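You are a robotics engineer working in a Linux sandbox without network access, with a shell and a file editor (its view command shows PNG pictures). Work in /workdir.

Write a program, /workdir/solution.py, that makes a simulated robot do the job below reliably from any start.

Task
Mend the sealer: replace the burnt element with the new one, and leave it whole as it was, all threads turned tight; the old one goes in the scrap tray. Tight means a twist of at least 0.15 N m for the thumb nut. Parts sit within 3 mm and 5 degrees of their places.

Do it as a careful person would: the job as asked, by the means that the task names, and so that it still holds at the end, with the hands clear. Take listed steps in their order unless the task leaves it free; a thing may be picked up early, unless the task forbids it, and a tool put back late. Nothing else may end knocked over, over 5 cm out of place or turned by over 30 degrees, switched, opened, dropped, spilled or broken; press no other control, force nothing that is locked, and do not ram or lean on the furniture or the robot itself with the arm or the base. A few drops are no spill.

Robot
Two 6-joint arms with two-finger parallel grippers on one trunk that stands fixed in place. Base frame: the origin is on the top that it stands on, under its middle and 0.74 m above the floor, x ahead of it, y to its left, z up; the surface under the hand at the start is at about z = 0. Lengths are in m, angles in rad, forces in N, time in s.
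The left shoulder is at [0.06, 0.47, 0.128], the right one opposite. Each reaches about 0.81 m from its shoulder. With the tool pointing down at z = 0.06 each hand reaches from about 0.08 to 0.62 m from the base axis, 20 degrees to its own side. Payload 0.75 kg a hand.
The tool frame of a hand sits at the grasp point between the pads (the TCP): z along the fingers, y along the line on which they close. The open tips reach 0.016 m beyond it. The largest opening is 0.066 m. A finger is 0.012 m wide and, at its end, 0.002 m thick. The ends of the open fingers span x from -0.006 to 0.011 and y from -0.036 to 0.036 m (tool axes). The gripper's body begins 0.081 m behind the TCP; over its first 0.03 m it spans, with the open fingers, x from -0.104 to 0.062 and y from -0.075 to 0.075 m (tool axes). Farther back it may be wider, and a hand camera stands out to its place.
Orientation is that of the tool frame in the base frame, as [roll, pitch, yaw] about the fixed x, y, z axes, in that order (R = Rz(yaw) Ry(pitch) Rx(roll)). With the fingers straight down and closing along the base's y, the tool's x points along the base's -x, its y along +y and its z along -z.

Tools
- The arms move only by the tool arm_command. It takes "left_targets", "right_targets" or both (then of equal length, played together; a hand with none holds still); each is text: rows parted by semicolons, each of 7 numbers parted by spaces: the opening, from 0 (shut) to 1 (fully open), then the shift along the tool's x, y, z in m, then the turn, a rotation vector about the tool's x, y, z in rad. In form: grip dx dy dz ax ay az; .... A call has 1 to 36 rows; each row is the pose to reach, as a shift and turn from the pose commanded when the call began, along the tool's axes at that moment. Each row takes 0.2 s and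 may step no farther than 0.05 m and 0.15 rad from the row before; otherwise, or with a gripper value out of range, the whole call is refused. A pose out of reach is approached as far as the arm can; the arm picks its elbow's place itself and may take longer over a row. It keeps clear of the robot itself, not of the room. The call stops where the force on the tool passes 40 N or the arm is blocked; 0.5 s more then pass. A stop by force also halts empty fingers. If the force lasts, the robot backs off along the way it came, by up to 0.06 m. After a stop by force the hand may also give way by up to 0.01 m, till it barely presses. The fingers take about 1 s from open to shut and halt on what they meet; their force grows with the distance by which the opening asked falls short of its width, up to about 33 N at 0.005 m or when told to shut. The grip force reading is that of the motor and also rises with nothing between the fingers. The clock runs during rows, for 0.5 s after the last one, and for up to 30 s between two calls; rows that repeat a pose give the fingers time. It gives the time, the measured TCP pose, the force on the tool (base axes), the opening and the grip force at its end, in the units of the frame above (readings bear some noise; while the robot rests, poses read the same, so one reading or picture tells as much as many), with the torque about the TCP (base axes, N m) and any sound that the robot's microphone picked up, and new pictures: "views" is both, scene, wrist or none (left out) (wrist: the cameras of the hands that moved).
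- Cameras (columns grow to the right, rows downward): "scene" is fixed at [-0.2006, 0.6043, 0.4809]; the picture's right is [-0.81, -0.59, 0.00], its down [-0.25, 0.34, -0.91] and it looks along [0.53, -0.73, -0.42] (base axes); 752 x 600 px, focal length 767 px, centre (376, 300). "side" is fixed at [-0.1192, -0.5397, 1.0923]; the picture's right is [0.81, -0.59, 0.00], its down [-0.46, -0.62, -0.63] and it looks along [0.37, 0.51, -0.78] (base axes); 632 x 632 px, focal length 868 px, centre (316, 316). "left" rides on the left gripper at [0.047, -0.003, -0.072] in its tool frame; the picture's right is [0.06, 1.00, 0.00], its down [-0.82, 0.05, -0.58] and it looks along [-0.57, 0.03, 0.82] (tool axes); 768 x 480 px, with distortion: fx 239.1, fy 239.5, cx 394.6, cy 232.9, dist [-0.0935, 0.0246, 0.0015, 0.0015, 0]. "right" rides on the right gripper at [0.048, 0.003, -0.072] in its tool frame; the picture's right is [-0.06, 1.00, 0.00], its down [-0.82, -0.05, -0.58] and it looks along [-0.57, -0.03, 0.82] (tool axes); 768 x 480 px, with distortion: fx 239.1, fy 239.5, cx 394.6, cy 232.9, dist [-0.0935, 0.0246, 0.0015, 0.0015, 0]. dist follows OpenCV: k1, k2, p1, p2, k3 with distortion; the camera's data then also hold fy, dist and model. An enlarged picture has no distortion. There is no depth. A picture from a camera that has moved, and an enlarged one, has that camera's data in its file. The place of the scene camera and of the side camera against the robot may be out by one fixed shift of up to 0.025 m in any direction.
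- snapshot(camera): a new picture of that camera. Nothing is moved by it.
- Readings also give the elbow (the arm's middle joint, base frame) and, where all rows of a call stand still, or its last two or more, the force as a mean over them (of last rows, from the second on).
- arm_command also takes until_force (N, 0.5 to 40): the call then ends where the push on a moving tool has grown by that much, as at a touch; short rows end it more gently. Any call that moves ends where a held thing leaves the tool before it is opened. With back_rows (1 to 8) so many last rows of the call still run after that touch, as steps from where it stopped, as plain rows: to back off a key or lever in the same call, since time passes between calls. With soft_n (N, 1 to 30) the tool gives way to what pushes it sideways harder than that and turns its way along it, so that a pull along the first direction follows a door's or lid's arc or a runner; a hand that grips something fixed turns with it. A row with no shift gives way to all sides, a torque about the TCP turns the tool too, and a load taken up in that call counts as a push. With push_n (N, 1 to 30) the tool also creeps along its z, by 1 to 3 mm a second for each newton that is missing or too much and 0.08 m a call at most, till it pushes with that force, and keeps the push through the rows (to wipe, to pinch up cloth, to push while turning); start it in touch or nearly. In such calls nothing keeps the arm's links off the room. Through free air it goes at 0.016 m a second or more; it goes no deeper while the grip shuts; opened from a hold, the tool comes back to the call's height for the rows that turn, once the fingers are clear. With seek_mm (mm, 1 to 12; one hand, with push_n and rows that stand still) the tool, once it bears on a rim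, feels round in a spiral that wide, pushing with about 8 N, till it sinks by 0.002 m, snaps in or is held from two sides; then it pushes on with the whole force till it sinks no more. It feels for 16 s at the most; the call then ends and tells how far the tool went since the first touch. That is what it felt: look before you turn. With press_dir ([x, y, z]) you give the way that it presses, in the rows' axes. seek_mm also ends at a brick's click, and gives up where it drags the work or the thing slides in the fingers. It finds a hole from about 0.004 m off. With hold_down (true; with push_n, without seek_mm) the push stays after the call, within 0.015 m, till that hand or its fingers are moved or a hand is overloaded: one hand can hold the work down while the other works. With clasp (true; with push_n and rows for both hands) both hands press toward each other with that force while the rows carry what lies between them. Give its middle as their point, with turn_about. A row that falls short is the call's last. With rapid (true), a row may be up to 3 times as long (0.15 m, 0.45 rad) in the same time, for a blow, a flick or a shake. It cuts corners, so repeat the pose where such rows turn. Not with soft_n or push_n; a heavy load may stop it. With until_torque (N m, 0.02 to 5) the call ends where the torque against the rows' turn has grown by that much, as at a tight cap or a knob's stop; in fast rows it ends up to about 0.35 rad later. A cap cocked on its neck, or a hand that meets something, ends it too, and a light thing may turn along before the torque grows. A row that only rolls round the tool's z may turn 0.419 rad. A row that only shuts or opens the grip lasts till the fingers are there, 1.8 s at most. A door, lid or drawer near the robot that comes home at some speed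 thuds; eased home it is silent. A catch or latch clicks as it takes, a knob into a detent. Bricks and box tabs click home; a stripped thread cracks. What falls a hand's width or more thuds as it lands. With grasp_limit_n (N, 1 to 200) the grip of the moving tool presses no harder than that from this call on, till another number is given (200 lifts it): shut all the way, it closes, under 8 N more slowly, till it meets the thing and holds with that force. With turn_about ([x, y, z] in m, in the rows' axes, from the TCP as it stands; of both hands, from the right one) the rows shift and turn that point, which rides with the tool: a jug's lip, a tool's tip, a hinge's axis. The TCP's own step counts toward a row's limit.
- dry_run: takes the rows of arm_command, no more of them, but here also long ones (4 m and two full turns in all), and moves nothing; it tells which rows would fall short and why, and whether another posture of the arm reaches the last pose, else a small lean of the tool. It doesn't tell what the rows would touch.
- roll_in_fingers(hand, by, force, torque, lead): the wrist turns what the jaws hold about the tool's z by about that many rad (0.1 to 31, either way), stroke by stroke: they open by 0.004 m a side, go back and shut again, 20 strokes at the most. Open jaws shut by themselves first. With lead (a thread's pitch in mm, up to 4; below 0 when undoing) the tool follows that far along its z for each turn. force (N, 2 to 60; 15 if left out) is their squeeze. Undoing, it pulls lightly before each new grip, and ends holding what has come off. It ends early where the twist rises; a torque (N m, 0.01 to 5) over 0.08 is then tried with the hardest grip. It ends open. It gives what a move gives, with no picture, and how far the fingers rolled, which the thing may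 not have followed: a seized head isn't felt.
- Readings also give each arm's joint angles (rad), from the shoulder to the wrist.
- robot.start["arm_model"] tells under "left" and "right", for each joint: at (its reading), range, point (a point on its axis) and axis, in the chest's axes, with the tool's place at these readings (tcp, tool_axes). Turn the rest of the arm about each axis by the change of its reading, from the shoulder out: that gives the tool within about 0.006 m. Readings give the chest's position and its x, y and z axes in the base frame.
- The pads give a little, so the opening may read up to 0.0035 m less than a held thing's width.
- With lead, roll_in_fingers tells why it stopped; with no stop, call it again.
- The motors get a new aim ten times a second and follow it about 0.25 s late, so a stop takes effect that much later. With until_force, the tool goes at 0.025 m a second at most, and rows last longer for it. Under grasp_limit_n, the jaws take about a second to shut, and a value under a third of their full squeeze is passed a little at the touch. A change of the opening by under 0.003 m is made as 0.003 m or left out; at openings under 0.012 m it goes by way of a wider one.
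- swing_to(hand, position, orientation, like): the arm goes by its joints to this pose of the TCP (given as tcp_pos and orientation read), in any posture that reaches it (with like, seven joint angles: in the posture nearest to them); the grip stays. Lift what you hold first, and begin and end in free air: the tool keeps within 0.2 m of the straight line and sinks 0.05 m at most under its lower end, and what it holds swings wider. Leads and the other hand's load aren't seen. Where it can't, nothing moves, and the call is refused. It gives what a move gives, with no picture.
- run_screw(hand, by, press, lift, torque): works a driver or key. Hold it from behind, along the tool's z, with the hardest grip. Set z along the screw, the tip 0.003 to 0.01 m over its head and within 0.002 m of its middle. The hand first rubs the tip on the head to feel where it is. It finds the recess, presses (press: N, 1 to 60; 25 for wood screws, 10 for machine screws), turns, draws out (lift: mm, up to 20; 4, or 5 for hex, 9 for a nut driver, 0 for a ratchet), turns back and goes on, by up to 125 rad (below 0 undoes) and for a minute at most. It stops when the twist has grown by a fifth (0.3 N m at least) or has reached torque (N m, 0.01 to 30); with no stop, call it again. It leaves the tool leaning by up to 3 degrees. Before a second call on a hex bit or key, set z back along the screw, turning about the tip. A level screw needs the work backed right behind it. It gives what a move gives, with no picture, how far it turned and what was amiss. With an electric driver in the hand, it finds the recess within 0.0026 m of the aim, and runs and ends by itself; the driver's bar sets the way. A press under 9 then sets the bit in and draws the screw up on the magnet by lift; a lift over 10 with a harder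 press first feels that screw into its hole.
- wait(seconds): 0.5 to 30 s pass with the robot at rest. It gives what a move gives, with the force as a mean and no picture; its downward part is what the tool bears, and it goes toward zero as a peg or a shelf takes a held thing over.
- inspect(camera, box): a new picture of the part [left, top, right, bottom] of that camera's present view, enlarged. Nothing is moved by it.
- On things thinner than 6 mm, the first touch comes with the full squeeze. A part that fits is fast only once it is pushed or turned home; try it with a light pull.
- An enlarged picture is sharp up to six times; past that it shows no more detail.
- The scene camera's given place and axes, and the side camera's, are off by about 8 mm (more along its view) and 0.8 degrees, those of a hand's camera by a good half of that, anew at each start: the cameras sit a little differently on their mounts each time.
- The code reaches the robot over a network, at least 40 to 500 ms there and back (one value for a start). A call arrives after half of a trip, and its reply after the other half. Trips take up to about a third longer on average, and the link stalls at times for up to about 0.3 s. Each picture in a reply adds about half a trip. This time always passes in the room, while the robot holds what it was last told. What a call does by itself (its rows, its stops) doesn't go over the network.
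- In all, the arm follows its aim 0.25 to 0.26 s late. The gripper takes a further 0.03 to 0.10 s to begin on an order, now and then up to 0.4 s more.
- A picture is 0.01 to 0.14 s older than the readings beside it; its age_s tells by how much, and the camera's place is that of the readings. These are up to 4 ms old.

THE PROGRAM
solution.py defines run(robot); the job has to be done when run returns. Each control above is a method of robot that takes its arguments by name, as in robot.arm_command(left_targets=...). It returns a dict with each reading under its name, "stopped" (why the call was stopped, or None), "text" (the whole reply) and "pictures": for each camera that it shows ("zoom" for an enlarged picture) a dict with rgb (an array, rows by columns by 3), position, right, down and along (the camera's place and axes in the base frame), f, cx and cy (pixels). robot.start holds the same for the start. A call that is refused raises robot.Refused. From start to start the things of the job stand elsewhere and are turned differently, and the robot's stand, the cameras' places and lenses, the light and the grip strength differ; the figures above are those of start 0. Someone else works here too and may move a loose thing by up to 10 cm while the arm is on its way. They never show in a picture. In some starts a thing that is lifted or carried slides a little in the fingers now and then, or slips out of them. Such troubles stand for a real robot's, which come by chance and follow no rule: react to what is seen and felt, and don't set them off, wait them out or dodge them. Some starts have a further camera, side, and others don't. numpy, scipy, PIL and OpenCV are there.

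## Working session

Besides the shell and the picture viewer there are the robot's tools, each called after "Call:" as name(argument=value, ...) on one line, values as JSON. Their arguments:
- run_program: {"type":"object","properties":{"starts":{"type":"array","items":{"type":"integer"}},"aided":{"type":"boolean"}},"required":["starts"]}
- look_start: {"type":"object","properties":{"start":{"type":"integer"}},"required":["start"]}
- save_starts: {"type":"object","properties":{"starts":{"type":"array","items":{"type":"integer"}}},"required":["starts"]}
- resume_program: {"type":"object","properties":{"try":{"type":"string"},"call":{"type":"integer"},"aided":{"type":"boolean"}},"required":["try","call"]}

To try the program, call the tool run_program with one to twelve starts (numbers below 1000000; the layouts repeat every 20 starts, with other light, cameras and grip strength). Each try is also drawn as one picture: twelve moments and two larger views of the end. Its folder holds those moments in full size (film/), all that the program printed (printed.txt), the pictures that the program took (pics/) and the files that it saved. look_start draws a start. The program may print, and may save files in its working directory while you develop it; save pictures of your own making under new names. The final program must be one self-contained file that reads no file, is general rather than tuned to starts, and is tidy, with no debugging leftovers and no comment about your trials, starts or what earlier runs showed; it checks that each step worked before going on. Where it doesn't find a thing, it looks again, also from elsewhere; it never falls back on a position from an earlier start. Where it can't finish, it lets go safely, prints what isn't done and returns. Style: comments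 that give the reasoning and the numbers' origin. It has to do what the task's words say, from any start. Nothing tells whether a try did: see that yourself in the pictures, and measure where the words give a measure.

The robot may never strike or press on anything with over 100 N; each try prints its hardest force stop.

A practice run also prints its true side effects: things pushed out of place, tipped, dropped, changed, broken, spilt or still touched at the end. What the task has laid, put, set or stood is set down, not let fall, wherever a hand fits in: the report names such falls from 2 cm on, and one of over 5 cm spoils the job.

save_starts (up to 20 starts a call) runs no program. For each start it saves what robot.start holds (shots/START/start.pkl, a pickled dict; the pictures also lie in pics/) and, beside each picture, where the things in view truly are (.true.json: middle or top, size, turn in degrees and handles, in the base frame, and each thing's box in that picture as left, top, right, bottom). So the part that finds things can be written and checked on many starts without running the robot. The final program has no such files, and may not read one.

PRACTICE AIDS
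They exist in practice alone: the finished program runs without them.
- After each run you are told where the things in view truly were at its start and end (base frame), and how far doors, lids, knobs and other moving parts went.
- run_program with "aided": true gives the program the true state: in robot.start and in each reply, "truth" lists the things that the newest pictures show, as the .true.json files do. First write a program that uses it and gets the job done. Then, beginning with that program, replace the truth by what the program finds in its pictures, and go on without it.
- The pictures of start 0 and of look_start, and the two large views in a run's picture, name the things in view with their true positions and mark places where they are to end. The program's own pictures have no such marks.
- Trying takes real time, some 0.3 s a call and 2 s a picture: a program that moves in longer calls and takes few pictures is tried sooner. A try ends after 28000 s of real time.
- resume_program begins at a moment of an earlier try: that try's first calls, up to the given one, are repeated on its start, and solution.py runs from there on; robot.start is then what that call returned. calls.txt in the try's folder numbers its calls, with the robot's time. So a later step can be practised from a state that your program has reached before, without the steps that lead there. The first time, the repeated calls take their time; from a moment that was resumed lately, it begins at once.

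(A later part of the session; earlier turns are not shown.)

```bash
cd /workdir && cat src/d_hand.py
```

```text
# ---------------------------------------------------------------------------------------------
# An arm: its kinematics, what its readings are worth, and how to bring it somewhere exactly
# ---------------------------------------------------------------------------------------------

JOINTS = [0, 1, 3, 4, 5, 6]  # of the seven listed, the third does not move
SHOULDER, ELBOW, ROLL = 1, 2, 5
FULL_GAP = 66 * MM


class Chain:
    """An arm's kinematics in the base frame, from robot.start['arm_model']."""

    def __init__(self, start, side):
        model, chest = start['arm_model'][side], np.array(start['chest position'])
        self.zero = np.array(model['at'])[JOINTS]
        self.points = np.array(model['point'])[JOINTS] + chest
        self.axes = unit(np.array(model['axis'])[JOINTS])
        self.range = np.array(model['range'])[JOINTS]
        self.tool = pose(np.array(model['tcp']) + chest, squared_up(model['tool_axes']))

    def solve(self, q):
        """The tool's pose, and a point and the direction of each joint's axis."""
        t, points, axes = np.eye(4), [], []
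        for point, axis, turn in zip(self.points, self.axes, rot(self.axes * (q - self.zero)[:, None])):
            points.append(apply(t, point))
            axes.append(t[:3, :3] @ axis)
            t = t @ pose(point - turn @ point, turn)
        return t @ self.tool, np.array(points), np.array(axes)

    def forward(self, q):
        return self.solve(q)[0]

    def jacobian(self, q, about=(0, 0, 0)):
        tool, points, axes = self.solve(q)
        return np.r_[np.cross(axes, apply(tool, about) - points).T, axes.T]

    def inverse(self, goal, q):
        """The joint angles near q that give the pose, or None."""
        for _ in range(40):
            error = twist(self.forward(q), goal)
            if abs(error).max() < 1e-6:
                return q
            jacobian = self.jacobian(q)
            step = np.linalg.solve(jacobian.T @ jacobian + 1e-6 * np.eye(6), jacobian.T @ error)
            q = q + step * min(1, 0.4 / abs(step).max())
        return None

    def weight(self, q):
        """About what torque (N m) the arm's weight puts on each joint: 8 N at each link's middle."""
        tool, points, axes = self.solve(q)
        links = {1: points[1] + points[2], 2: points[2] + points[4], 4: points[4] + tool[:3, 3]}
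        return np.array([sum(axes[j] @ np.cross(ends / 2 - points[j], -8 * Z)
                             for k, ends in links.items() if k >= j) for j in range(6)])


class Hand:
    """One arm with its gripper and camera. Poses given to it and by it are true poses in the sealer's frame.

    The readings are off by up to a centimetre and some degrees. A Kalman filter learns why from every
    sight of the sealer; its state is the joints' offsets (6), their sag under weight (6), the error in the
    sealer's place (6), and the error in the camera's seat about the fingertips (6)."""

    # A joint comes to rest off its command by its sag, less its friction on the side from which it came, give or
    # take the scatter (rad, and rad for each N m of weight; all measured in free moves).
    SAG = np.array([0, 3.2, 2.4, 0, 0, 0]) * 1e-3
    FRICTION = np.array([2.5, 8, 9, 2, 4, 3.5]) * 1e-3
    LOADED_FRICTION = np.array([0, 1.6, 0, 0, 0, 0]) * 1e-3
    SCATTER = np.array([2.4, 3.5, 6, 3.3, 4.3, 3.3]) * 1e-3
    # The shortest step that breaks a joint loose for sure.
    RUN_UP = np.array([7, 5, 6, 12, 12, 12]) * 1e-3

    def __init__(self, robot, side):
        self.robot, self.side = robot, side
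        self.facing = 90 * DEG if side == 'right' else -90 * DEG  # the yaw with the camera toward its shoulder
        self.chain = Chain(robot.start, side)
        self.take(robot.start)
        self.commanded, self.anchored, self.opening = self.read, False, 1.0
        self.mount = inv(self.read) @ View(robot.start['pictures'][side]).camera
        self.from_base = np.eye(4)
        self.bias = np.zeros(6)  # what this arm's joints rest off by beyond that
        self.idle_twists = []  # what the wrist's own friction reads as, rolling clockwise
        self.state = np.zeros(24)
        self.doubt = np.diag(np.r_[[0.035] * 6, 0, 0.004, 0.006, 0.01, 0.01, 0,
                                   0.02, 0.02, 0.002, 0.004, 0.004, 0.03, [0.0003] * 3, [0.01] * 3] ** 2)
        self.seen_at = self.q

    # -- what the arm knows of itself --

    def take(self, reply):
        self.reply = reply
        self.read = pose(reply[self.side + '_tcp_pos'],
                         Rotation.from_euler('xyz', reply[self.side + '_orientation']).as_matrix())
        self.angles = list(reply[self.side + '_joint angles'])
        coarse = np.array(self.angles)[JOINTS]
        fine = self.chain.inverse(self.read, coarse)
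        self.q = coarse if fine is None else fine
        self.gap = reply[self.side + '_finger_gap']
        self.force = np.array(reply[self.side + '_wrist_force'])
        self.twist = -self.read[:3, 2] @ reply[self.side + '_ft_torque']

    def tool_at(self, q, state=None):
        state = self.state if state is None else state
        bent = q + state[:6] + state[6:12] * self.chain.weight(q)
        return small(state[12:18]) @ self.from_base @ self.chain.forward(bent)

    def seat(self, state=None):
        state = self.state if state is None else state
        return pose(TIP * Z) @ small(state[18:]) @ pose(-TIP * Z) @ self.mount

    @property
    def base(self):
        return small(self.state[12:18]) @ self.from_base

    @property
    def tool(self):
        return self.tool_at(self.q)

    @property
    def place(self):
        return self.tool[:3, 3]

    def joints_for(self, goal):
        """The joint readings at which the tool truly has this pose, or None if it is out of reach."""
        wanted = inv(self.base) @ goal
        # Start from the usual posture, turned toward the goal, so that the elbow stays up.
        seed = self.chain.zero.copy()
        tool, points, axes = self.chain.solve(seed)
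        old, new = tool[:3, 3] - points[0], wanted[:3, 3] - points[0]
        seed[0] += axes[0, 2] * (np.arctan2(new[1], new[0]) - np.arctan2(old[1], old[0]))
        seed[ROLL] += axes[ROLL] @ twist(self.chain.forward(seed), wanted)[3:]
        bent = self.chain.inverse(wanted, seed)
        if bent is None:
            return None
        q = bent - self.state[:6]
        q = q - self.state[6:12] * self.chain.weight(q - self.state[6:12] * self.chain.weight(q))
        q[ROLL] = (q[ROLL] + np.pi) % (2 * np.pi) - np.pi
        return q if (q > self.chain.range[:, 0]).all() and (q < self.chain.range[:, 1]).all() else None

    def must_reach(self, goal):
        q = self.joints_for(goal)
        if q is None:
            raise Setback(f'the {self.side} hand cannot reach where it has to go')
        return q

    def ease(self, goal):
        """How far the elbow is still bent at a pose (rad); 0 if it is out of reach."""
        q = self.joints_for(goal)
        return 0 if q is None else q[ELBOW]

    def within_reach(self, goal):
        """The pose, drawn toward the shoulder as far as it takes to keep the elbow bent."""
        for _ in range(15):
            if self.ease(goal) > 0.45:
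                break
            goal = pose(5 * MM * unit((apply(self.from_base, self.chain.points[0]) - goal[:3, 3]) * (X + Y))) @ goal
        return goal

    def solids(self, q, gap):
        """The corners of the convex parts of the arm, the gripper and its fingers at these joint angles."""
        _, points, axes = self.chain.solve(q)
        tool, to_sealer = self.tool_at(q), self.tool_at(q) @ inv(self.chain.forward(q))
        solids = [apply(tool, corners_of(part)) for part in GRIPPER] + [apply(tool, hull) for hull in finger_hulls(gap)]
        for link, joint, following in ((UPPER_ARM, 1, 2), (FOREARM, 2, 4)):
            along = unit(points[following] - points[joint])
            frame = pose(points[joint], np.c_[along, axes[joint], np.cross(along, axes[joint])])
            solids.append(apply(to_sealer @ frame, link))
        return solids

    # -- looking --

    def view(self, around=None, width=200):
        """A picture from the hand's camera: the whole, or `width` pixels of it round a point, enlarged."""
        if around is None:
            reply = self.reply if self.side in self.reply.get('pictures', {}) else self.robot.snapshot(camera=self.side)
            picture = reply['pictures'][self.side]
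            self.reply = {}
        else:
            whole = View(self.robot.start['pictures'][self.side])
            whole.camera = self.tool @ self.seat()
            half = np.array([width, width * whole.height / whole.width]) / 2
            middle = np.clip(whole.pixels(np.array(around)), half, np.array([whole.width, whole.height]) - half)
            box = [int(v) for v in np.r_[middle - half, middle + half]]
            picture = self.robot.inspect(camera=self.side, box=box)['pictures']['zoom']
        view = View(picture)
        view.close, view.camera = True, self.tool @ self.seat()
        blocked = np.zeros(view.blocked.shape, np.uint8)
        for hull in finger_hulls(self.gap):
            corners = view.project(apply(inv(self.seat()), hull))
            cv2.fillConvexPoly(blocked, cv2.convexHull(corners.astype(np.int32)), 1)
        rim = int(view.focal[0] / 239 * 2 + 1) * 2 + 1
        view.blocked = cv2.dilate(blocked, np.ones((rim, rim), np.uint8)) > 0
        # What the filter's state leaves out grows with the way that the arm has come since its last look.
        drift = 0.0007 + 0.004 * min(1, np.linalg.norm(self.q - self.seen_at))
        self.doubt[:6, :6] += np.diag(np.array([0.5, 0.5, 0.7, 1, 1, 1]) * drift) ** 2
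        self.seen_at = self.q
        view.picture = picture  # DEV
        return view

    def find_fingers(self):
        """Find where the camera sits against the fingertips. That may be over a centimetre from where it is said to be,
        most of all along the fingers; one fit reaches about 6 mm across the view, so several begin side by side."""
        view = self.view(apply(self.tool, [0, 0, 0.005]), 280)
        view.blocked[:] = False
        shifts = np.array(list(itertools.product((0, -6, 6), (0, -6, 6), (0, -12, 12)))) * MM
        fit = best_of(Fit([view], lambda eye: finger_edges(self.gap), self.tool, spread_of(6 * MM, 0.005), 12,
                          self.tool @ pose(shift)) for shift in shifts)
        note('fingers', self.side, ps(inv(self.tool) @ fit.pose), '%.2f' % fit.share)  # DEV
        if fit.share > 0.85:
            self.mount = inv(fit.pose) @ view.camera
        return fit.share > 0.85

    def camera(self, state):
        return self.tool_at(self.q, state) @ self.seat(state)

    def slope(self, placed):
        """How a thing at this pose would seem to shift and turn for an error in each part of the state."""
        seen = inv(placed) @ self.camera(self.state)
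        return np.stack([six(seen @ inv(self.camera(self.state + 1e-5 * e)) @ placed) / 1e-5 for e in np.eye(24)], 1)

    def doubt_about(self, placed):
        slope = self.slope(placed)
        return slope @ self.doubt @ slope.T

    def learn(self, view, fit):
        """Learn where the hand truly is from a fit in the view just taken, whose spread included the hand's doubt.
        Gives the fitted pose as the corrected hand sees it."""
        gain = self.doubt @ self.slope(fit.expected).T @ np.linalg.inv(fit.prior)
        self.state = self.state + gain @ six(inv(fit.expected) @ fit.pose)
        self.doubt = self.doubt - gain @ (fit.prior - fit.spread) @ gain.T
        seen, view.camera = inv(view.camera) @ fit.pose, self.camera(self.state)
        return view.camera @ seen

    def rebase(self, sealer):
        """Take note that the sealer has been found at this pose, and not where it was thought to be."""
        self.from_base = inv(sealer) @ self.base
        self.state[12:18] = 0
        self.jolted(8 * MM)

    def jolted(self, shift=1.5 * MM, rise=0.0):
        """The sealer is light: any touch may have moved it by about so much."""
        self.doubt[12:18, 12:18] += spread_of([shift, shift, rise], np.array([rise, rise, shift]) / 0.15)

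    # -- moving --

    def anchor(self):
        """Rows count from the commanded pose, which no reading tells: at the start and after a stop it lies
        millimetres off the arm's. A swing to the pose that is read, in free air, makes it known."""
        if not self.anchored:
            self.commanded = self.read
            self.take(self.robot.swing_to(
                hand=self.side, position=self.read[:3, 3].tolist(), like=self.angles,
                orientation=Rotation.from_matrix(self.read[:3, :3]).as_euler('xyz').tolist()))
            note('anchor', ps(inv(self.commanded) @ self.read), self.reply['text'][:200].replace('\n', '|'))  # DEV
            self.anchored = True

    def targets(self, rows):
        text = '; '.join(' '.join(f'{v:.6f}' for v in (self.opening, *row)) for row in rows)
        return {self.side + '_targets': text}

    def gets_through(self, route):
        """Whether the arm can pass through joint angles without meeting the robot itself. Nothing moves."""
        rows = [np.zeros(6)]
        for index in np.linspace(0, len(route) - 1, 30).astype(int):
            row = six(inv(self.commanded) @ self.chain.forward(route[index]))
            if row[3:] @ rows[-1][3:] < -np.pi:  # past half a turn, a dry run would take the long way round
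                row[3:] -= 2 * np.pi * unit(row[3:])
            rows.append(row)
        return 'would fall short' not in self.robot.dry_run(**self.targets(rows[1:]))['text']

    def send(self, poses, opening=None):
        """Play commanded poses (as the robot reads them): a row each, or more where a step is too long."""
        self.opening = self.opening if opening is None else min(1.0, opening / FULL_GAP)
        steps = []
        for a, b in zip([self.commanded] + poses, poses):
            step = six(inv(a) @ b)
            most = 0.4 if abs(step[[0, 1, 3, 4]]).max() < 1e-4 else 0.14  # a row that only rolls may turn farther
            count = 1 + int(max(np.linalg.norm(step[:3]) / 0.045, np.linalg.norm(step[3:]) / most))
            steps += [a @ small(step * (k + 1) / count) for k in range(count)]
        while steps:
            rows, steps = [np.round(six(inv(self.commanded) @ p), 6) for p in steps[:36]], steps[36:]
            reply = self.robot.arm_command(**self.targets(rows))
            self.take(reply)
            self.commanded = self.commanded @ small(rows[-1])
            if reply['stopped'] or 'out of reach' in reply['text']:
                note('STOP', reply['stopped'], [l for l in reply['text'].split('\n') if 'reach' in l])  # DEV
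                self.commanded, self.anchored = self.read, False
                raise Setback(f'the {self.side} hand was {reply["stopped"] or "kept short of its goal"}')

    def command(self, q, way):
        """The pose to command for joint angles. Each joint's command runs ahead by its friction on the side to which
        it is going (`way` 1 or -1); with 0 it is commanded to the middle of its friction, and stays stuck."""
        weight = self.chain.weight(q)
        self.last = q - self.SAG * weight - self.bias + way * (self.FRICTION + self.LOADED_FRICTION * abs(weight))  # DEV
        friction = self.FRICTION + self.LOADED_FRICTION * abs(weight)
        return self.chain.forward(q - self.SAG * weight - self.bias + way * friction)

    def follow(self, route, opening=None):
        """Pass through joint angles."""
        way, poses = np.zeros(6), []
        for a, b in zip([self.q] + route, route):
            way = np.clip(way + (b - a) / 0.004, -1, 1)
            poses.append(self.command(b, way))
        self.send(poses + poses[-1:], opening)
        watch(self, route)  # DEV
        short = np.linalg.norm((self.chain.forward(route[-1]) - self.read)[:3, 3])
        if short > 10 * MM: note('  SHORT', mm(short))  # DEV
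        if self.anchored and short > 25 * MM:  # the cover resting on its studs makes 16 mm, friction up to 8 more
            raise Setback(f'the {self.side} hand is held up')
        MOVES.append((self.side, route[-1], way, self.last, self.q, len(route), route[-1] - route[max(0, len(route) - 3)], True))  # DEV

    def route(self, goals, step=25 * MM):
        """The joint angles along straight lines through true poses; the wrist turns as the joints do."""
        route = [self.q]
        for goal in goals:
            a, b = route[-1], self.must_reach(goal)
            first, last = self.chain.forward(a)[:3, 3], self.chain.forward(b)[:3, 3]
            turn = max(np.linalg.norm((self.chain.jacobian(q) @ (b - a))[3:]) for q in (a, b))
            count = 1 + int(max(np.linalg.norm(last - first) / step, turn / 0.12))
            for u in np.arange(1, count + 1) / count:
                near = a + (b - a) * u
                q = self.chain.inverse(pose(first + (last - first) * u, self.chain.forward(near)[:3, :3]), near)
                route.append(near if q is None else q)
            route.append(b)  # a row of rest, or the trailing arm would cut the corner
        return route[1:-1]

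    def move(self, *goals, step=25 * MM):
        self.follow(self.route(goals, step))

    def sunk(self, q, depth):
        """The joint angles after the tool has sunk. At the sealer's height the shoulder alone swings it nearly
        straight down, while the other joints stay stuck and so keep its aim. Lower down it takes all of them."""
        jacobian = self.chain.jacobian(q)
        swing = jacobian[:3, SHOULDER]
        if np.linalg.norm(swing[:2]) < 0.2 * abs(swing[2]) or q[ELBOW] < 0.8:
            return q - np.eye(6)[SHOULDER] * depth / swing[2]
        return q - np.linalg.solve(jacobian, np.eye(6)[2]) * depth

    def over(self, goal, height):
        """The joint angles from which the tool sinks by this height to a pose."""
        return self.sunk(self.must_reach(goal), -height)

    def sink(self, depth, step=2 * MM):
        count = 1 + int(abs(depth) / step)
        self.follow([self.sunk(self.q, depth * (k + 1) / count) for k in range(count)])

    def grip(self, gap):
        """Set the fingers to a gap while the joints rest in the middle of their friction."""
        self.follow([self.q], gap)

    def settle(self, wanted, tolerance, about=(0, 0, 0), tries=12):
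        """Bring the joints to angles, within a tolerance for the shift and turn of the point `about`.

        A joint sticks until its command is several milliradians off and then jumps, so it cannot take a small step.
        The joints that help most back off and come in again, while the others stay stuck where they are."""
        for attempt in range(tries + 1):
            q = self.q
            slope = np.kron(np.eye(2), self.from_base[:3, :3]) @ self.chain.jacobian(q, about) / np.c_[tolerance]
            error = slope @ (wanted - q)
            if np.linalg.norm(error) < 1 + 0.07 * attempt or attempt == tries:
                return
            options = []
            for moving in itertools.product((False, True), repeat=6):
                if any(moving):
                    moving, change = np.array(moving), np.zeros(6)
                    change[moving] = np.linalg.lstsq(slope[:, moving], error, rcond=None)[0]
                    cost = np.sum((error - slope @ change) ** 2) + np.sum((slope * self.SCATTER * moving) ** 2)
                    options.append((cost, moving, change))
            _, moving, change = min(options, key=lambda option: option[0])
            # A short step is made by going past the mark and coming back; the shoulder does so from above.
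            short = abs(change) < self.RUN_UP
            way = np.where((change < 0) ^ short, -1, 1)
            way[SHOULDER] = 1 if short[SHOULDER] else way[SHOULDER]
            way, mark = way * moving, q + change
            away = self.command(np.where(short, mark - way * self.RUN_UP, q), np.where(short, -way, way))
            there = self.command(mark, way)
            last = self.last  # DEV
            self.send([away, away, self.command(mark - way * 0.003, way), there, there])
            self.bias = np.clip(self.bias + 0.12 * np.clip(self.q - mark, -0.008, 0.008), -0.008, 0.008)
            SETTLES.append((self.side, q, change, way, short, last, self.q, self.bias.copy()))  # DEV
            detail('  settle %.1f' % np.linalg.norm(error), mm(change), 'miss', mm(self.q - q - change), '-> %.1f' % np.linalg.norm(slope @ (wanted - self.q)))  # DEV

    def roll(self, angle, bearing=0.0, advance=0.0, step=0.35):
        """Turn the wrist alone to a joint angle. With bearing 1 the shoulder is about to slide down, with -1 up;
        the command advances along the fingers during the turn."""
        first, turn = self.command(self.q, bearing * np.eye(6)[SHOULDER]), angle - self.q[ROLL]
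        count = 1 + int(abs(turn) / step)
        before = self.place  # DEV
        self.send([first @ flat(advance * u * Z, turn * u) for u in np.r_[np.arange(count + 1) / count, 1]])
        if abs(turn) > 1: detail('  roll %.1f gap %.1f' % (turn, self.gap * 1e3), mm(self.place - before), self.force)  # DEV
        if self.opening > 0 and turn > 1:
            self.idle_twists.append(self.twist)
```

```bash
cd /workdir && sed -n 1,420p src/e_job.py
```

```text
# ---------------------------------------------------------------------------------------------
# The things
# ---------------------------------------------------------------------------------------------

LEANS = -35 * DEG, 45 * DEG  # at which the gripper's housing, and its camera, still clear the table by 2 cm

# How far a part may be from where it was last seen: flat on a known level, flat at any height, anyhow,
# anyhow on the table, and on its thread.
FLAT = spread_of([5 * MM, 5 * MM, 0.7 * MM], np.array([0.3, 0.3, 5]) * DEG)
LEVEL = FLAT + spread_of(8 * MM * Z, 0)
ASKEW = spread_of(5 * MM, 7 * DEG)
ON_TABLE = spread_of([5 * MM, 5 * MM, 1 * MM], 7 * DEG)
ON_THREAD = spread_of([0.2 * MM, 0.2 * MM, 8 * MM], np.array([0.5, 0.5, 12]) * DEG)


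# A way to take a part: toward which end, how far off its middle, and with what lean of the tool.
Way = namedtuple('Way', 'end offset lean', defaults=(0.0, 0.0))


class Fixture:
    """A thing that is not to be handled. The arms keep clear of it, less what `give` allows."""

    def __init__(self, name, boxes, placed=np.eye(4), give=0.0, seen=True):
        self.name, self.boxes, self.pose, self.give, self.seen = name, boxes, placed, give, seen


class Part:
    """A thing that lies somewhere in the sealer's frame, or rides in a hand."""

    swing, blur = 90 * DEG, 2.5 * MM  # through what turn, and how finely, it is searched for
    way, give, lie = Way(0), 0.0, UPRIGHT
    leeway = np.zeros((1, 3))  # by what it may be laid off a spot on the table
    aim = np.zeros(3)  # by what it seems to be off its place when it is truly there
    tries, misses = 4, 0  # how often it is tried on its pins or studs with one grip, and has missed them in all
    dropped = False  # whether it may have fallen
    toppled = False  # whether it has to be laid down and taken again before it is put in its place

    def __init__(self, name, placed, seen=True):
        self.name, self.seen, self.seated = name, seen, False
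        self.hand, self.held, self.first_held, self.lying = None, None, None, placed
        self.level = placed[2, 3]  # the height of its top where what it lies on fixes that; None if it lies askew
        self.tried = []  # the places to look from and the ways to take it that have been tried since it was last held

    @property
    def pose(self):
        return self.lying if self.hand is None else self.hand.tool @ self.held

    @pose.setter
    def pose(self, placed):
        if self.hand is None:
            self.lying = placed
        else:
            self.held = inv(self.hand.tool) @ placed

    @property
    def place(self):
        return self.pose[:3, 3]

    def lowest(self, placed):
        return min(apply(placed, corners_of(low_and_high))[:, 2].min() for low_and_high in self.boxes)

    def lies(self):
        """Each way in which it may lie flat: which face is up, and the height of that."""
        return [(UPRIGHT, level) for level in self.levels]

    def shape(self, placed):
        """The edges to know it by, when it has about this pose."""
        return self.edges

    def expected(self):
        """Where it should be, and the spread of that."""
        if self.hand:
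            return self.hand.tool @ self.first_held, self.loose
        if self.level is not None:
            return levelled(self.pose, self.level), FLAT
        if self.lowest(self.pose) > 8 * MM:
            return self.pose, ASKEW
        to_own_axes = np.kron(np.eye(2), self.pose[:3, :3].T)
        return raised(self.pose, -self.lowest(self.pose)), to_own_axes @ ON_TABLE @ to_own_axes.T

    def guesses(self, placed):
        """Where a fit should begin. Long edges say nothing of a slide along them, or a rocking in the fingers."""
        pivot = pose(-self.way.end * self.way.offset * Y)
        rocked = [pivot @ pose(axes=rot(angle * DEG * X)) @ inv(pivot) for angle in (-3.5, 3.5) if self.hand]
        return [placed @ change for change in [pose(slide * MM * Y) for slide in (0, -4, 4, -9, 9)] + rocked]

    def upright_at(self, placed):
        """The level pose nearest to one."""
        return levelled(placed, placed[2, 3])

    def sightings(self, view, around, radius, swing, hidden):
        """Level poses near one at which a picture shows something like it."""
        edges = self.shape(around)(apply(inv(around), view.camera[:3, 3]))
        return search(view, edges, around, radius, swing, self.blur, hidden)

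    def falls(self, placed):
        """How it may lie after a fall, if it was sighted at this level pose."""
        return [placed]

    def looks_upright(self, eye):
        """Whether, seen from this point in its frame, it looks the same as from over its top."""
        return False

    def hold(self):
        """The tool's pose on the part. The fingers close across it, off its middle and toward one end,
        so that the camera looks down the hole there."""
        return downward([0, -self.way.end * self.way.offset, TIP - self.bite], self.way.end * 90 * DEG)

    def grasp(self, hand):
        """The tool's pose for taking it. A leaning tool rolls the part square to its pads as they shut."""
        middle = pose(self.boxes[0][0, 2] / 2 * Z)
        return self.pose @ middle @ pose(axes=rot(-self.way.lean * Y)) @ inv(middle) @ self.hold()

    def fills(self, gap):
        return abs(gap - self.width) < 4 * MM

    def gripped(self):
        return self.hand is not None and self.hand.opening == 0 and self.fills(self.hand.gap)

    def has_slid(self):
        """Whether it has slid so far in the fingers that it had better be taken anew."""
        return False

    def taken_by(self, hand):
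        self.held = self.first_held = inv(self.hold())
        self.hand, self.seated, self.tried = hand, False, []

    def left_at(self, level, seated=False):
        self.lying, self.hand, self.level, self.seated = self.pose, None, level, seated
        self.way = type(self).way

    def tool_for(self, placed):
        """The tool's pose that brings the held part to a pose."""
        return placed @ inv(self.held)

    def error(self):
        """How far its holes are from their places at the worst, sideways and upward."""
        apart = apply(self.pose, self.holes) - apply(self.seat, self.holes)
        return np.linalg.norm(apart[:, :2], axis=1).max(), apart[:, 2].max()

    def in_place(self):
        sideways, upward = self.error()
        return sideways < 3 * MM and upward < 2.5 * MM and tilt_of(self.pose) < 5 * DEG and self.lie == UPRIGHT


# Of each kind of part: `levels` are the heights that its top may have when it lies flat. `bite` is how far the
# fingertips reach below its top; that is as far as there is room, since things may slide in the fingers. It meets its
# pins or studs at `entry` above its seat, and then goes down by `drop`. `tolerance` is for its shift and turn on the
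# way there, and is less than half of the play. `loose` is how far it may sit from its usual place in the fingers.
# `ways` gives each way to take it, with how awkward that is.

class Tray(Part):
    edges, boxes, levels, blur, holes = staticmethod(tray_edges), TRAY_WALLS, [25 * MM], 5 * MM, None

    def in_place(self):
        return False


class Element(Part):
    """The burnt element, which may go in the tray any way up. Its frame lies in whichever face is up."""

    quality, levels = staticmethod(warm), np.array([13, 70]) * MM
    bite = 7.5 * MM
    seat, holes = flat([0, 0, 73 * MM]), ELEMENT_HOLES
    entry = drop = PIN_TOP - 64 * MM
    aside = flat([24 * MM, 0, 67 * MM])
    loose = spread_of([0.7 * MM, 5 * MM, 3 * MM], np.array([4, 0.7, 0.8]) * DEG)
    tolerance = [0.7 * MM, 0.7 * MM, 2 * MM, 1.2 * DEG, 2 * DEG, 0.45 * DEG]

    @property
    def boxes(self):
        return [ON_EDGE if self.lie == ON_SIDE else ELEMENT]

    @property
    def width(self):
        return 2 * self.boxes[0][1, 0]

    @property
    def opening(self):
        return self.width + 16 * MM

    def edges(self, eye):
        return element_edges(eye, self.quality, self.lie)

    def lies(self):
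        """After a fall it may be on the table or in the tray, on its rest, against the sealer, or on top of it."""
        if not self.dropped:
            return super().lies()
        return [(lie, (level + 5 * (lie == ON_SIDE)) * MM) for level in (10, 25, 45, 69) for lie in LIES]

    def ways(self, hand):
        """Stretched over the sealer, the right elbow comes down by the lever. The other end of the element,
        or a lean of the tool toward the robot, keeps it clear. A fallen one may be free only near an end,
        and only the left hand can turn it over."""
        detour = 6 * (self.lie != UPRIGHT and hand.side == 'right')
        return {Way(end, offset * MM, lean * DEG): abs(lean) / 5 + (offset - 40) / 6 + (end * hand.facing < 0) + detour
                for end in (1, -1) for offset in (40, 70)[:1 + self.dropped] for lean in range(-20, 21, 5)}


class NewElement(Element):
    """The new element has to go in with its ribbon up. If it has fallen otherwise, it is laid on the free strip
    beside the rail so that it juts out over the sealer's front. There a hand can turn it over."""

    quality, levels = staticmethod(light), np.array([25, 9, 70]) * MM
    jutting = np.array([24, 120]) * MM

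    def shape(self, placed):
        """Wherever it has fallen, its upper face stands out; its flanks may be as grey as what they lie on."""
        return partial(element_edges, quality=light, lie=self.lie, flanks=not self.dropped or self.hand is not None)

    def taken_by(self, hand):
        self.toppled = self.lie != UPRIGHT or self.way.offset > 40 * MM
        if self.toppled:  # its ends look alike, so they are named to suit the hand
            self.way = self.way._replace(end=np.sign(hand.facing))
        super().taken_by(hand)

    def stopover(self):
        """If this hand does not reach the front, it lays the bar where the other one can take it."""
        front, middle = (flat([self.jutting[0], y, BODY[1, 2] - self.boxes[0][0, 2]]) for y in (self.jutting[1], 0))
        return front if self.lie != UPRIGHT and self.hand.ease(self.tool_for(front)) > 0.45 else middle

    def ready_to_turn(self):
        return self.lie != UPRIGHT and np.linalg.norm(self.place[:2] - self.jutting) < 12 * MM


class Cover(Part):
    edges, boxes, levels, swing = staticmethod(cover_edges), [CHANNEL, FLANGE], np.array([19, 77]) * MM, 180 * DEG
    width, opening, bite = 25 * MM, 40 * MM, 13 * MM
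    seat, holes = flat([0, 0, 77 * MM]), COVER_HOLES
    entry = drop = STUD_TOP - 58 * MM
    aside, leeway = flat([-0.135, 0, 19 * MM]), np.outer([0, 5, 10, 15], X) * MM
    loose = spread_of([0.7 * MM, 5 * MM, 3 * MM], np.array([4, 2, 0.8]) * DEG)
    tolerance = [0.8 * MM, 0.8 * MM, 2 * MM, 1.2 * DEG, 1.5 * DEG, 0.6 * DEG]

    def ways(self, hand):
        """Where it lies by the trunk, a lean that raises the flange gives the gripper's housing 15 mm more room."""
        return {Way(1, 20 * MM, -lean * DEG): lean for lean in (0, 12)[:1 if self.seated else 2]}


class Nut(Part):
    edges, boxes, levels = staticmethod(nut_edges), [NUT * [0.95, 0.95, 1]], np.array([18, 79, 88]) * MM
    swing, blur, width = 0.0, 5 * MM, 25 * MM
    holes, leeway = np.zeros((1, 3)), np.array([0 * X, 8 * X, 16 * X, -15 * Y, -30 * Y]) * MM
    entry, drop = STUD_TOP - 61 * MM, 4.5 * MM  # the thread begins 4.5 mm below the stud's tip
    aim, tries = np.array([-0.25, -0.15, 0]) * MM, 2  # each miss rocks it in the fingers by a few degrees
    tolerance = [0.55 * MM, 0.55 * MM, 2 * MM, 1.5 * DEG, 1.5 * DEG, 20 * DEG]

    def __init__(self, name, stud, aside):
        self.seat, self.aside, self.tight = flat(stud + 79 * MM * Z), flat([*aside, 18 * MM]), True
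        super().__init__(name, self.seat)

    def at_stud(self):
        return np.linalg.norm(self.place - self.seat[:3, 3]) < 15 * MM

    @property
    def opening(self):
        """At its stud, a finger opened any wider would not pass between it and the cover's channel."""
        return 31 * MM if self.at_stud() else 42 * MM

    @property
    def bite(self):
        """At its stud, the fingers thicken into the channel if their tips go lower than 71 mm."""
        return np.clip(self.place[2] - 71 * MM, 8 * MM, 13 * MM) if self.at_stud() else 13 * MM

    @property
    def loose(self):
        return ASKEW if self.toppled else spread_of([3 * MM, 0.7 * MM, 4 * MM], np.array([1.5, 1.5, 8]) * DEG)

    def lowest(self, placed):
        rims = [radius * ring(24) + height * Z for radius, *heights in (KNOB, COLLAR) for height in heights]
        return apply(placed, np.concatenate(rims))[:, 2].min()

    def askew(self, placed):
        return self.toppled if self.hand else tilt_of(placed) > 12 * DEG

    def shape(self, placed):
        return nut_outline if self.askew(placed) else nut_edges

    def fills(self, gap):
        """A toppled nut may also be held by its ends."""
        return super().fills(gap) or self.askew(self.pose) and 14 * MM < gap < self.width

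    def has_slid(self):
        return not self.toppled and np.linalg.norm((self.held - self.first_held)[:3, 3]) > 5 * MM

    def expected(self):
        if self.seated:
            return flat([*self.seat[:2, 3], self.place[2]], yaw_of(self.pose)), ON_THREAD
        return super().expected()

    def guesses(self, placed):
        turns = (0,) if self.askew(placed) else (0, 10, -10)
        return [placed @ flat([0, 0, 0], turn * DEG) for turn in turns]

    def upright_at(self, placed):
        return flat(apply(placed, KNOB_MIDDLE) - KNOB_MIDDLE)

    def sightings(self, view, around, radius, swing, hidden):
        """However it lies, it shows as a brass spot round the middle of its knob."""
        spot = Edges()
        spot.circle((0, 0, 0), 12 * MM, brass, 24)
        places = search(view, spot, flat(apply(around, KNOB_MIDDLE)), radius, 0, self.blur, hidden)
        return [placed @ pose(-KNOB_MIDDLE) for placed in places[:2]]

    def falls(self, placed):
        """On the rims of collar and knob, on its side, against something, or upside down."""
        turns = [tilt * DEG * axis for tilt, count in ((47, 12), (90, 12), (135, 8), (180, 1)) for axis in ring(count)]
        return [placed @ pose(KNOB_MIDDLE, rot(turn)) @ pose(-KNOB_MIDDLE) for turn in turns]

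    def looks_upright(self, eye):
        return unit(eye)[2] < -np.cos(18 * DEG)

    def ways(self, hand):
        """`end` counts twelfths of a turn; a nut on its side is best taken square to its axis, or else by its ends.
        The farther it has toppled, the farther the tool should lean back, so as to right it. By the sealer's side,
        only a lean reaches it. The left hand only fetches what has rolled out of the right one's reach."""
        def awkward(end, lean):
            best = 0 if tilt < 65 * DEG else 30 * DEG if on_side and end == 6 else LEANS[0]
            best = 0 if on_side and end % 6 == 3 else best
            slant = on_side * (0, 15, 15, 12, 15, 15)[end % 6]
            return abs(end) / 2 + slant + 10 * (lean != best) + 20 * (hand.side == 'left')

        tilt = tilt_of(self.pose)
        on_side = 12 * DEG < tilt < 165 * DEG
        return {Way(end, 0.0, lean): awkward(end, lean) for end in range(-5, 7) for lean in (LEANS[0], 0.0, 30 * DEG)}

    def stopover(self):
        """On the free table, with the tool leaning so as to right it. It then drops into the nearest pose
        in which it can rest; from over 120 degrees that would be upside down again."""
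        place = [-0.14, -0.01 if self.hand.side == 'right' else 0.07, 0]
        spots = [downward(place, self.hand.facing, lean) @ self.held for lean in (0, *np.linspace(*LEANS, 17))]
        spot = min(spots, key=lambda spot: min(tilt_of(spot), 120 * DEG))
        return raised(spot, -self.lowest(spot))

    def hold(self):
        """On two of its flats."""
        return downward([0, 0, TIP - self.bite], 15 * DEG)

    def grasp(self, hand):
        tilt, yaw = tilt_of(self.pose), hand.facing + self.way.end * 30 * DEG
        if tilt < 12 * DEG:
            yaw += wrapped(yaw_of(self.pose) + 15 * DEG, 30 * DEG)
            if self.way.lean == 0:
                return downward(self.place + (TIP - self.bite) * Z, yaw)
        elif tilt < 165 * DEG:
            yaw = np.arctan2(self.pose[1, 2], self.pose[0, 2]) + self.way.end * 30 * DEG
        # The knob's middle comes between the pads, 7 mm from their tips if these stay 3 mm above the ground.
        tool = downward(apply(self.pose, KNOB_MIDDLE), yaw, self.way.lean) @ pose([-2 * MM, 0, 7 * MM - TIP])
        return raised(tool, max(0, self.lowest(self.pose) + 3 * MM - apply(tool, TIP_CORNERS)[:, 2].min()))

    def taken_by(self, hand):
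        held = inv(hand.tool) @ self.pose
        self.toppled = tilt_of(self.pose) > 12 * DEG or self.way.lean != 0 or hand.side == 'left'
        super().taken_by(hand)
        if self.toppled:
            self.held = self.first_held = held

    def tool_for(self, placed):
        """An upright nut may be turned any way; the hand keeps its camera toward its shoulder."""
        turn = 0 if self.toppled else self.hand.facing + np.pi - yaw_of(placed @ inv(self.held))
        return placed @ flat([0, 0, 0], turn) @ inv(self.held)

    def in_place(self):
        """It is on its stud, whether on the thread or not."""
        sideways, upward = self.error()
        return sideways < 3 * MM and upward < 9 * MM and tilt_of(self.pose) < 12 * DEG


# ---------------------------------------------------------------------------------------------
# The job
# ---------------------------------------------------------------------------------------------

ROUGHLY = [1.2 * MM, 1.2 * MM, 2.2 * MM, 2 * DEG, 2 * DEG, 2 * DEG]  # tolerance of a grasp
TRAVEL = 135 * MM  # height of the grasp point at which fingers and load clear the nuts by 2 cm
STROKE = 2.75      # the wrist rolls from -3.05 to 3.05 rad; the rest is kept for finding the nut's flats
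OVERSIZE = 3 * MM  # by which the arm's solids are drawn too large
TURNING_PLACES = [(-0.15, -0.1), (-0.05, 0.04), (-0.2, -0.14)]  # between the lever and the trunk
TIGHT = 0.25       # N m: the 0.15 asked for, and three times the scatter of the reading


class Job:
    def __init__(self, robot):
        self.robot = robot
        self.left, self.right, self.working = Hand(robot, 'left'), Hand(robot, 'right'), None
        self.cover, self.burnt = Cover('cover', Cover.seat), Element('burnt element', Element.seat)
        self.nuts = [Nut('thumb nut at the hinge', STUDS[0], (-0.118, -0.14)),
                     Nut('thumb nut at the front', STUDS[1], (-0.168, -0.14))]
        # Until they have been seen, these two poses only say on which side of the sealer the search begins.
        self.fresh = NewElement('new element', flat([0.13, 0, 0]), seen=False)
        self.tray = Tray('scrap tray', flat([0, 0.24, 0], 90 * DEG), seen=False)
        self.loose = [self.cover, self.burnt, self.fresh, self.tray, *self.nuts]
        self.sealer, self.rest = Fixture('sealer', [BODY]), Fixture('rest', REST, give=14 * MM, seen=False)
        self.trunk = Fixture('trunk', TRUNK, give=-5 * MM)
        self.tall = [Fixture('posts', [POSTS]), Fixture('lever', [LEVER], LEVER_OPEN), self.trunk]
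        self.things = [self.sealer, Fixture('rail and studs', FITTINGS, give=14 * MM), self.rest,
                       *self.tall, *self.loose]
        for part in (self.cover, self.burnt, *self.nuts):
            part.seated = True

    # -- seeing --

    def hidden(self, points, eye, itself=None):
        """Which points other things hide from the eye."""
        def covered(far, placed, boxes, margin):
            far, near = apply(inv(placed), far), apply(inv(placed), eye)
            return np.any([behind(far, near, low - margin, high + margin) for low, high in boxes], 0)

        hidden = [covered(points, thing.pose, thing.boxes, MM * (X + Y))
                  for thing in self.things if thing is not itself and thing.seen and not thing.give]
        # A loose element could be mistaken for the other one, the burnt one for the brown rest and, without its
        # ribbon, either for the rail. So whatever is seen against these is left out, too.
        if isinstance(itself, Element) and itself.hand is None:
            beyond = eye + 9 * (points - eye)
            if itself.lie != UPRIGHT:
                hidden.append(covered(beyond, np.eye(4), [RAIL], 2 * MM))
            for other in [self.burnt] if itself is self.fresh else [self.fresh, self.rest]:
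                hidden.append(covered(beyond, other.pose, other.boxes, 7 * MM) & other.seen)
        return np.any(hidden, 0)
```

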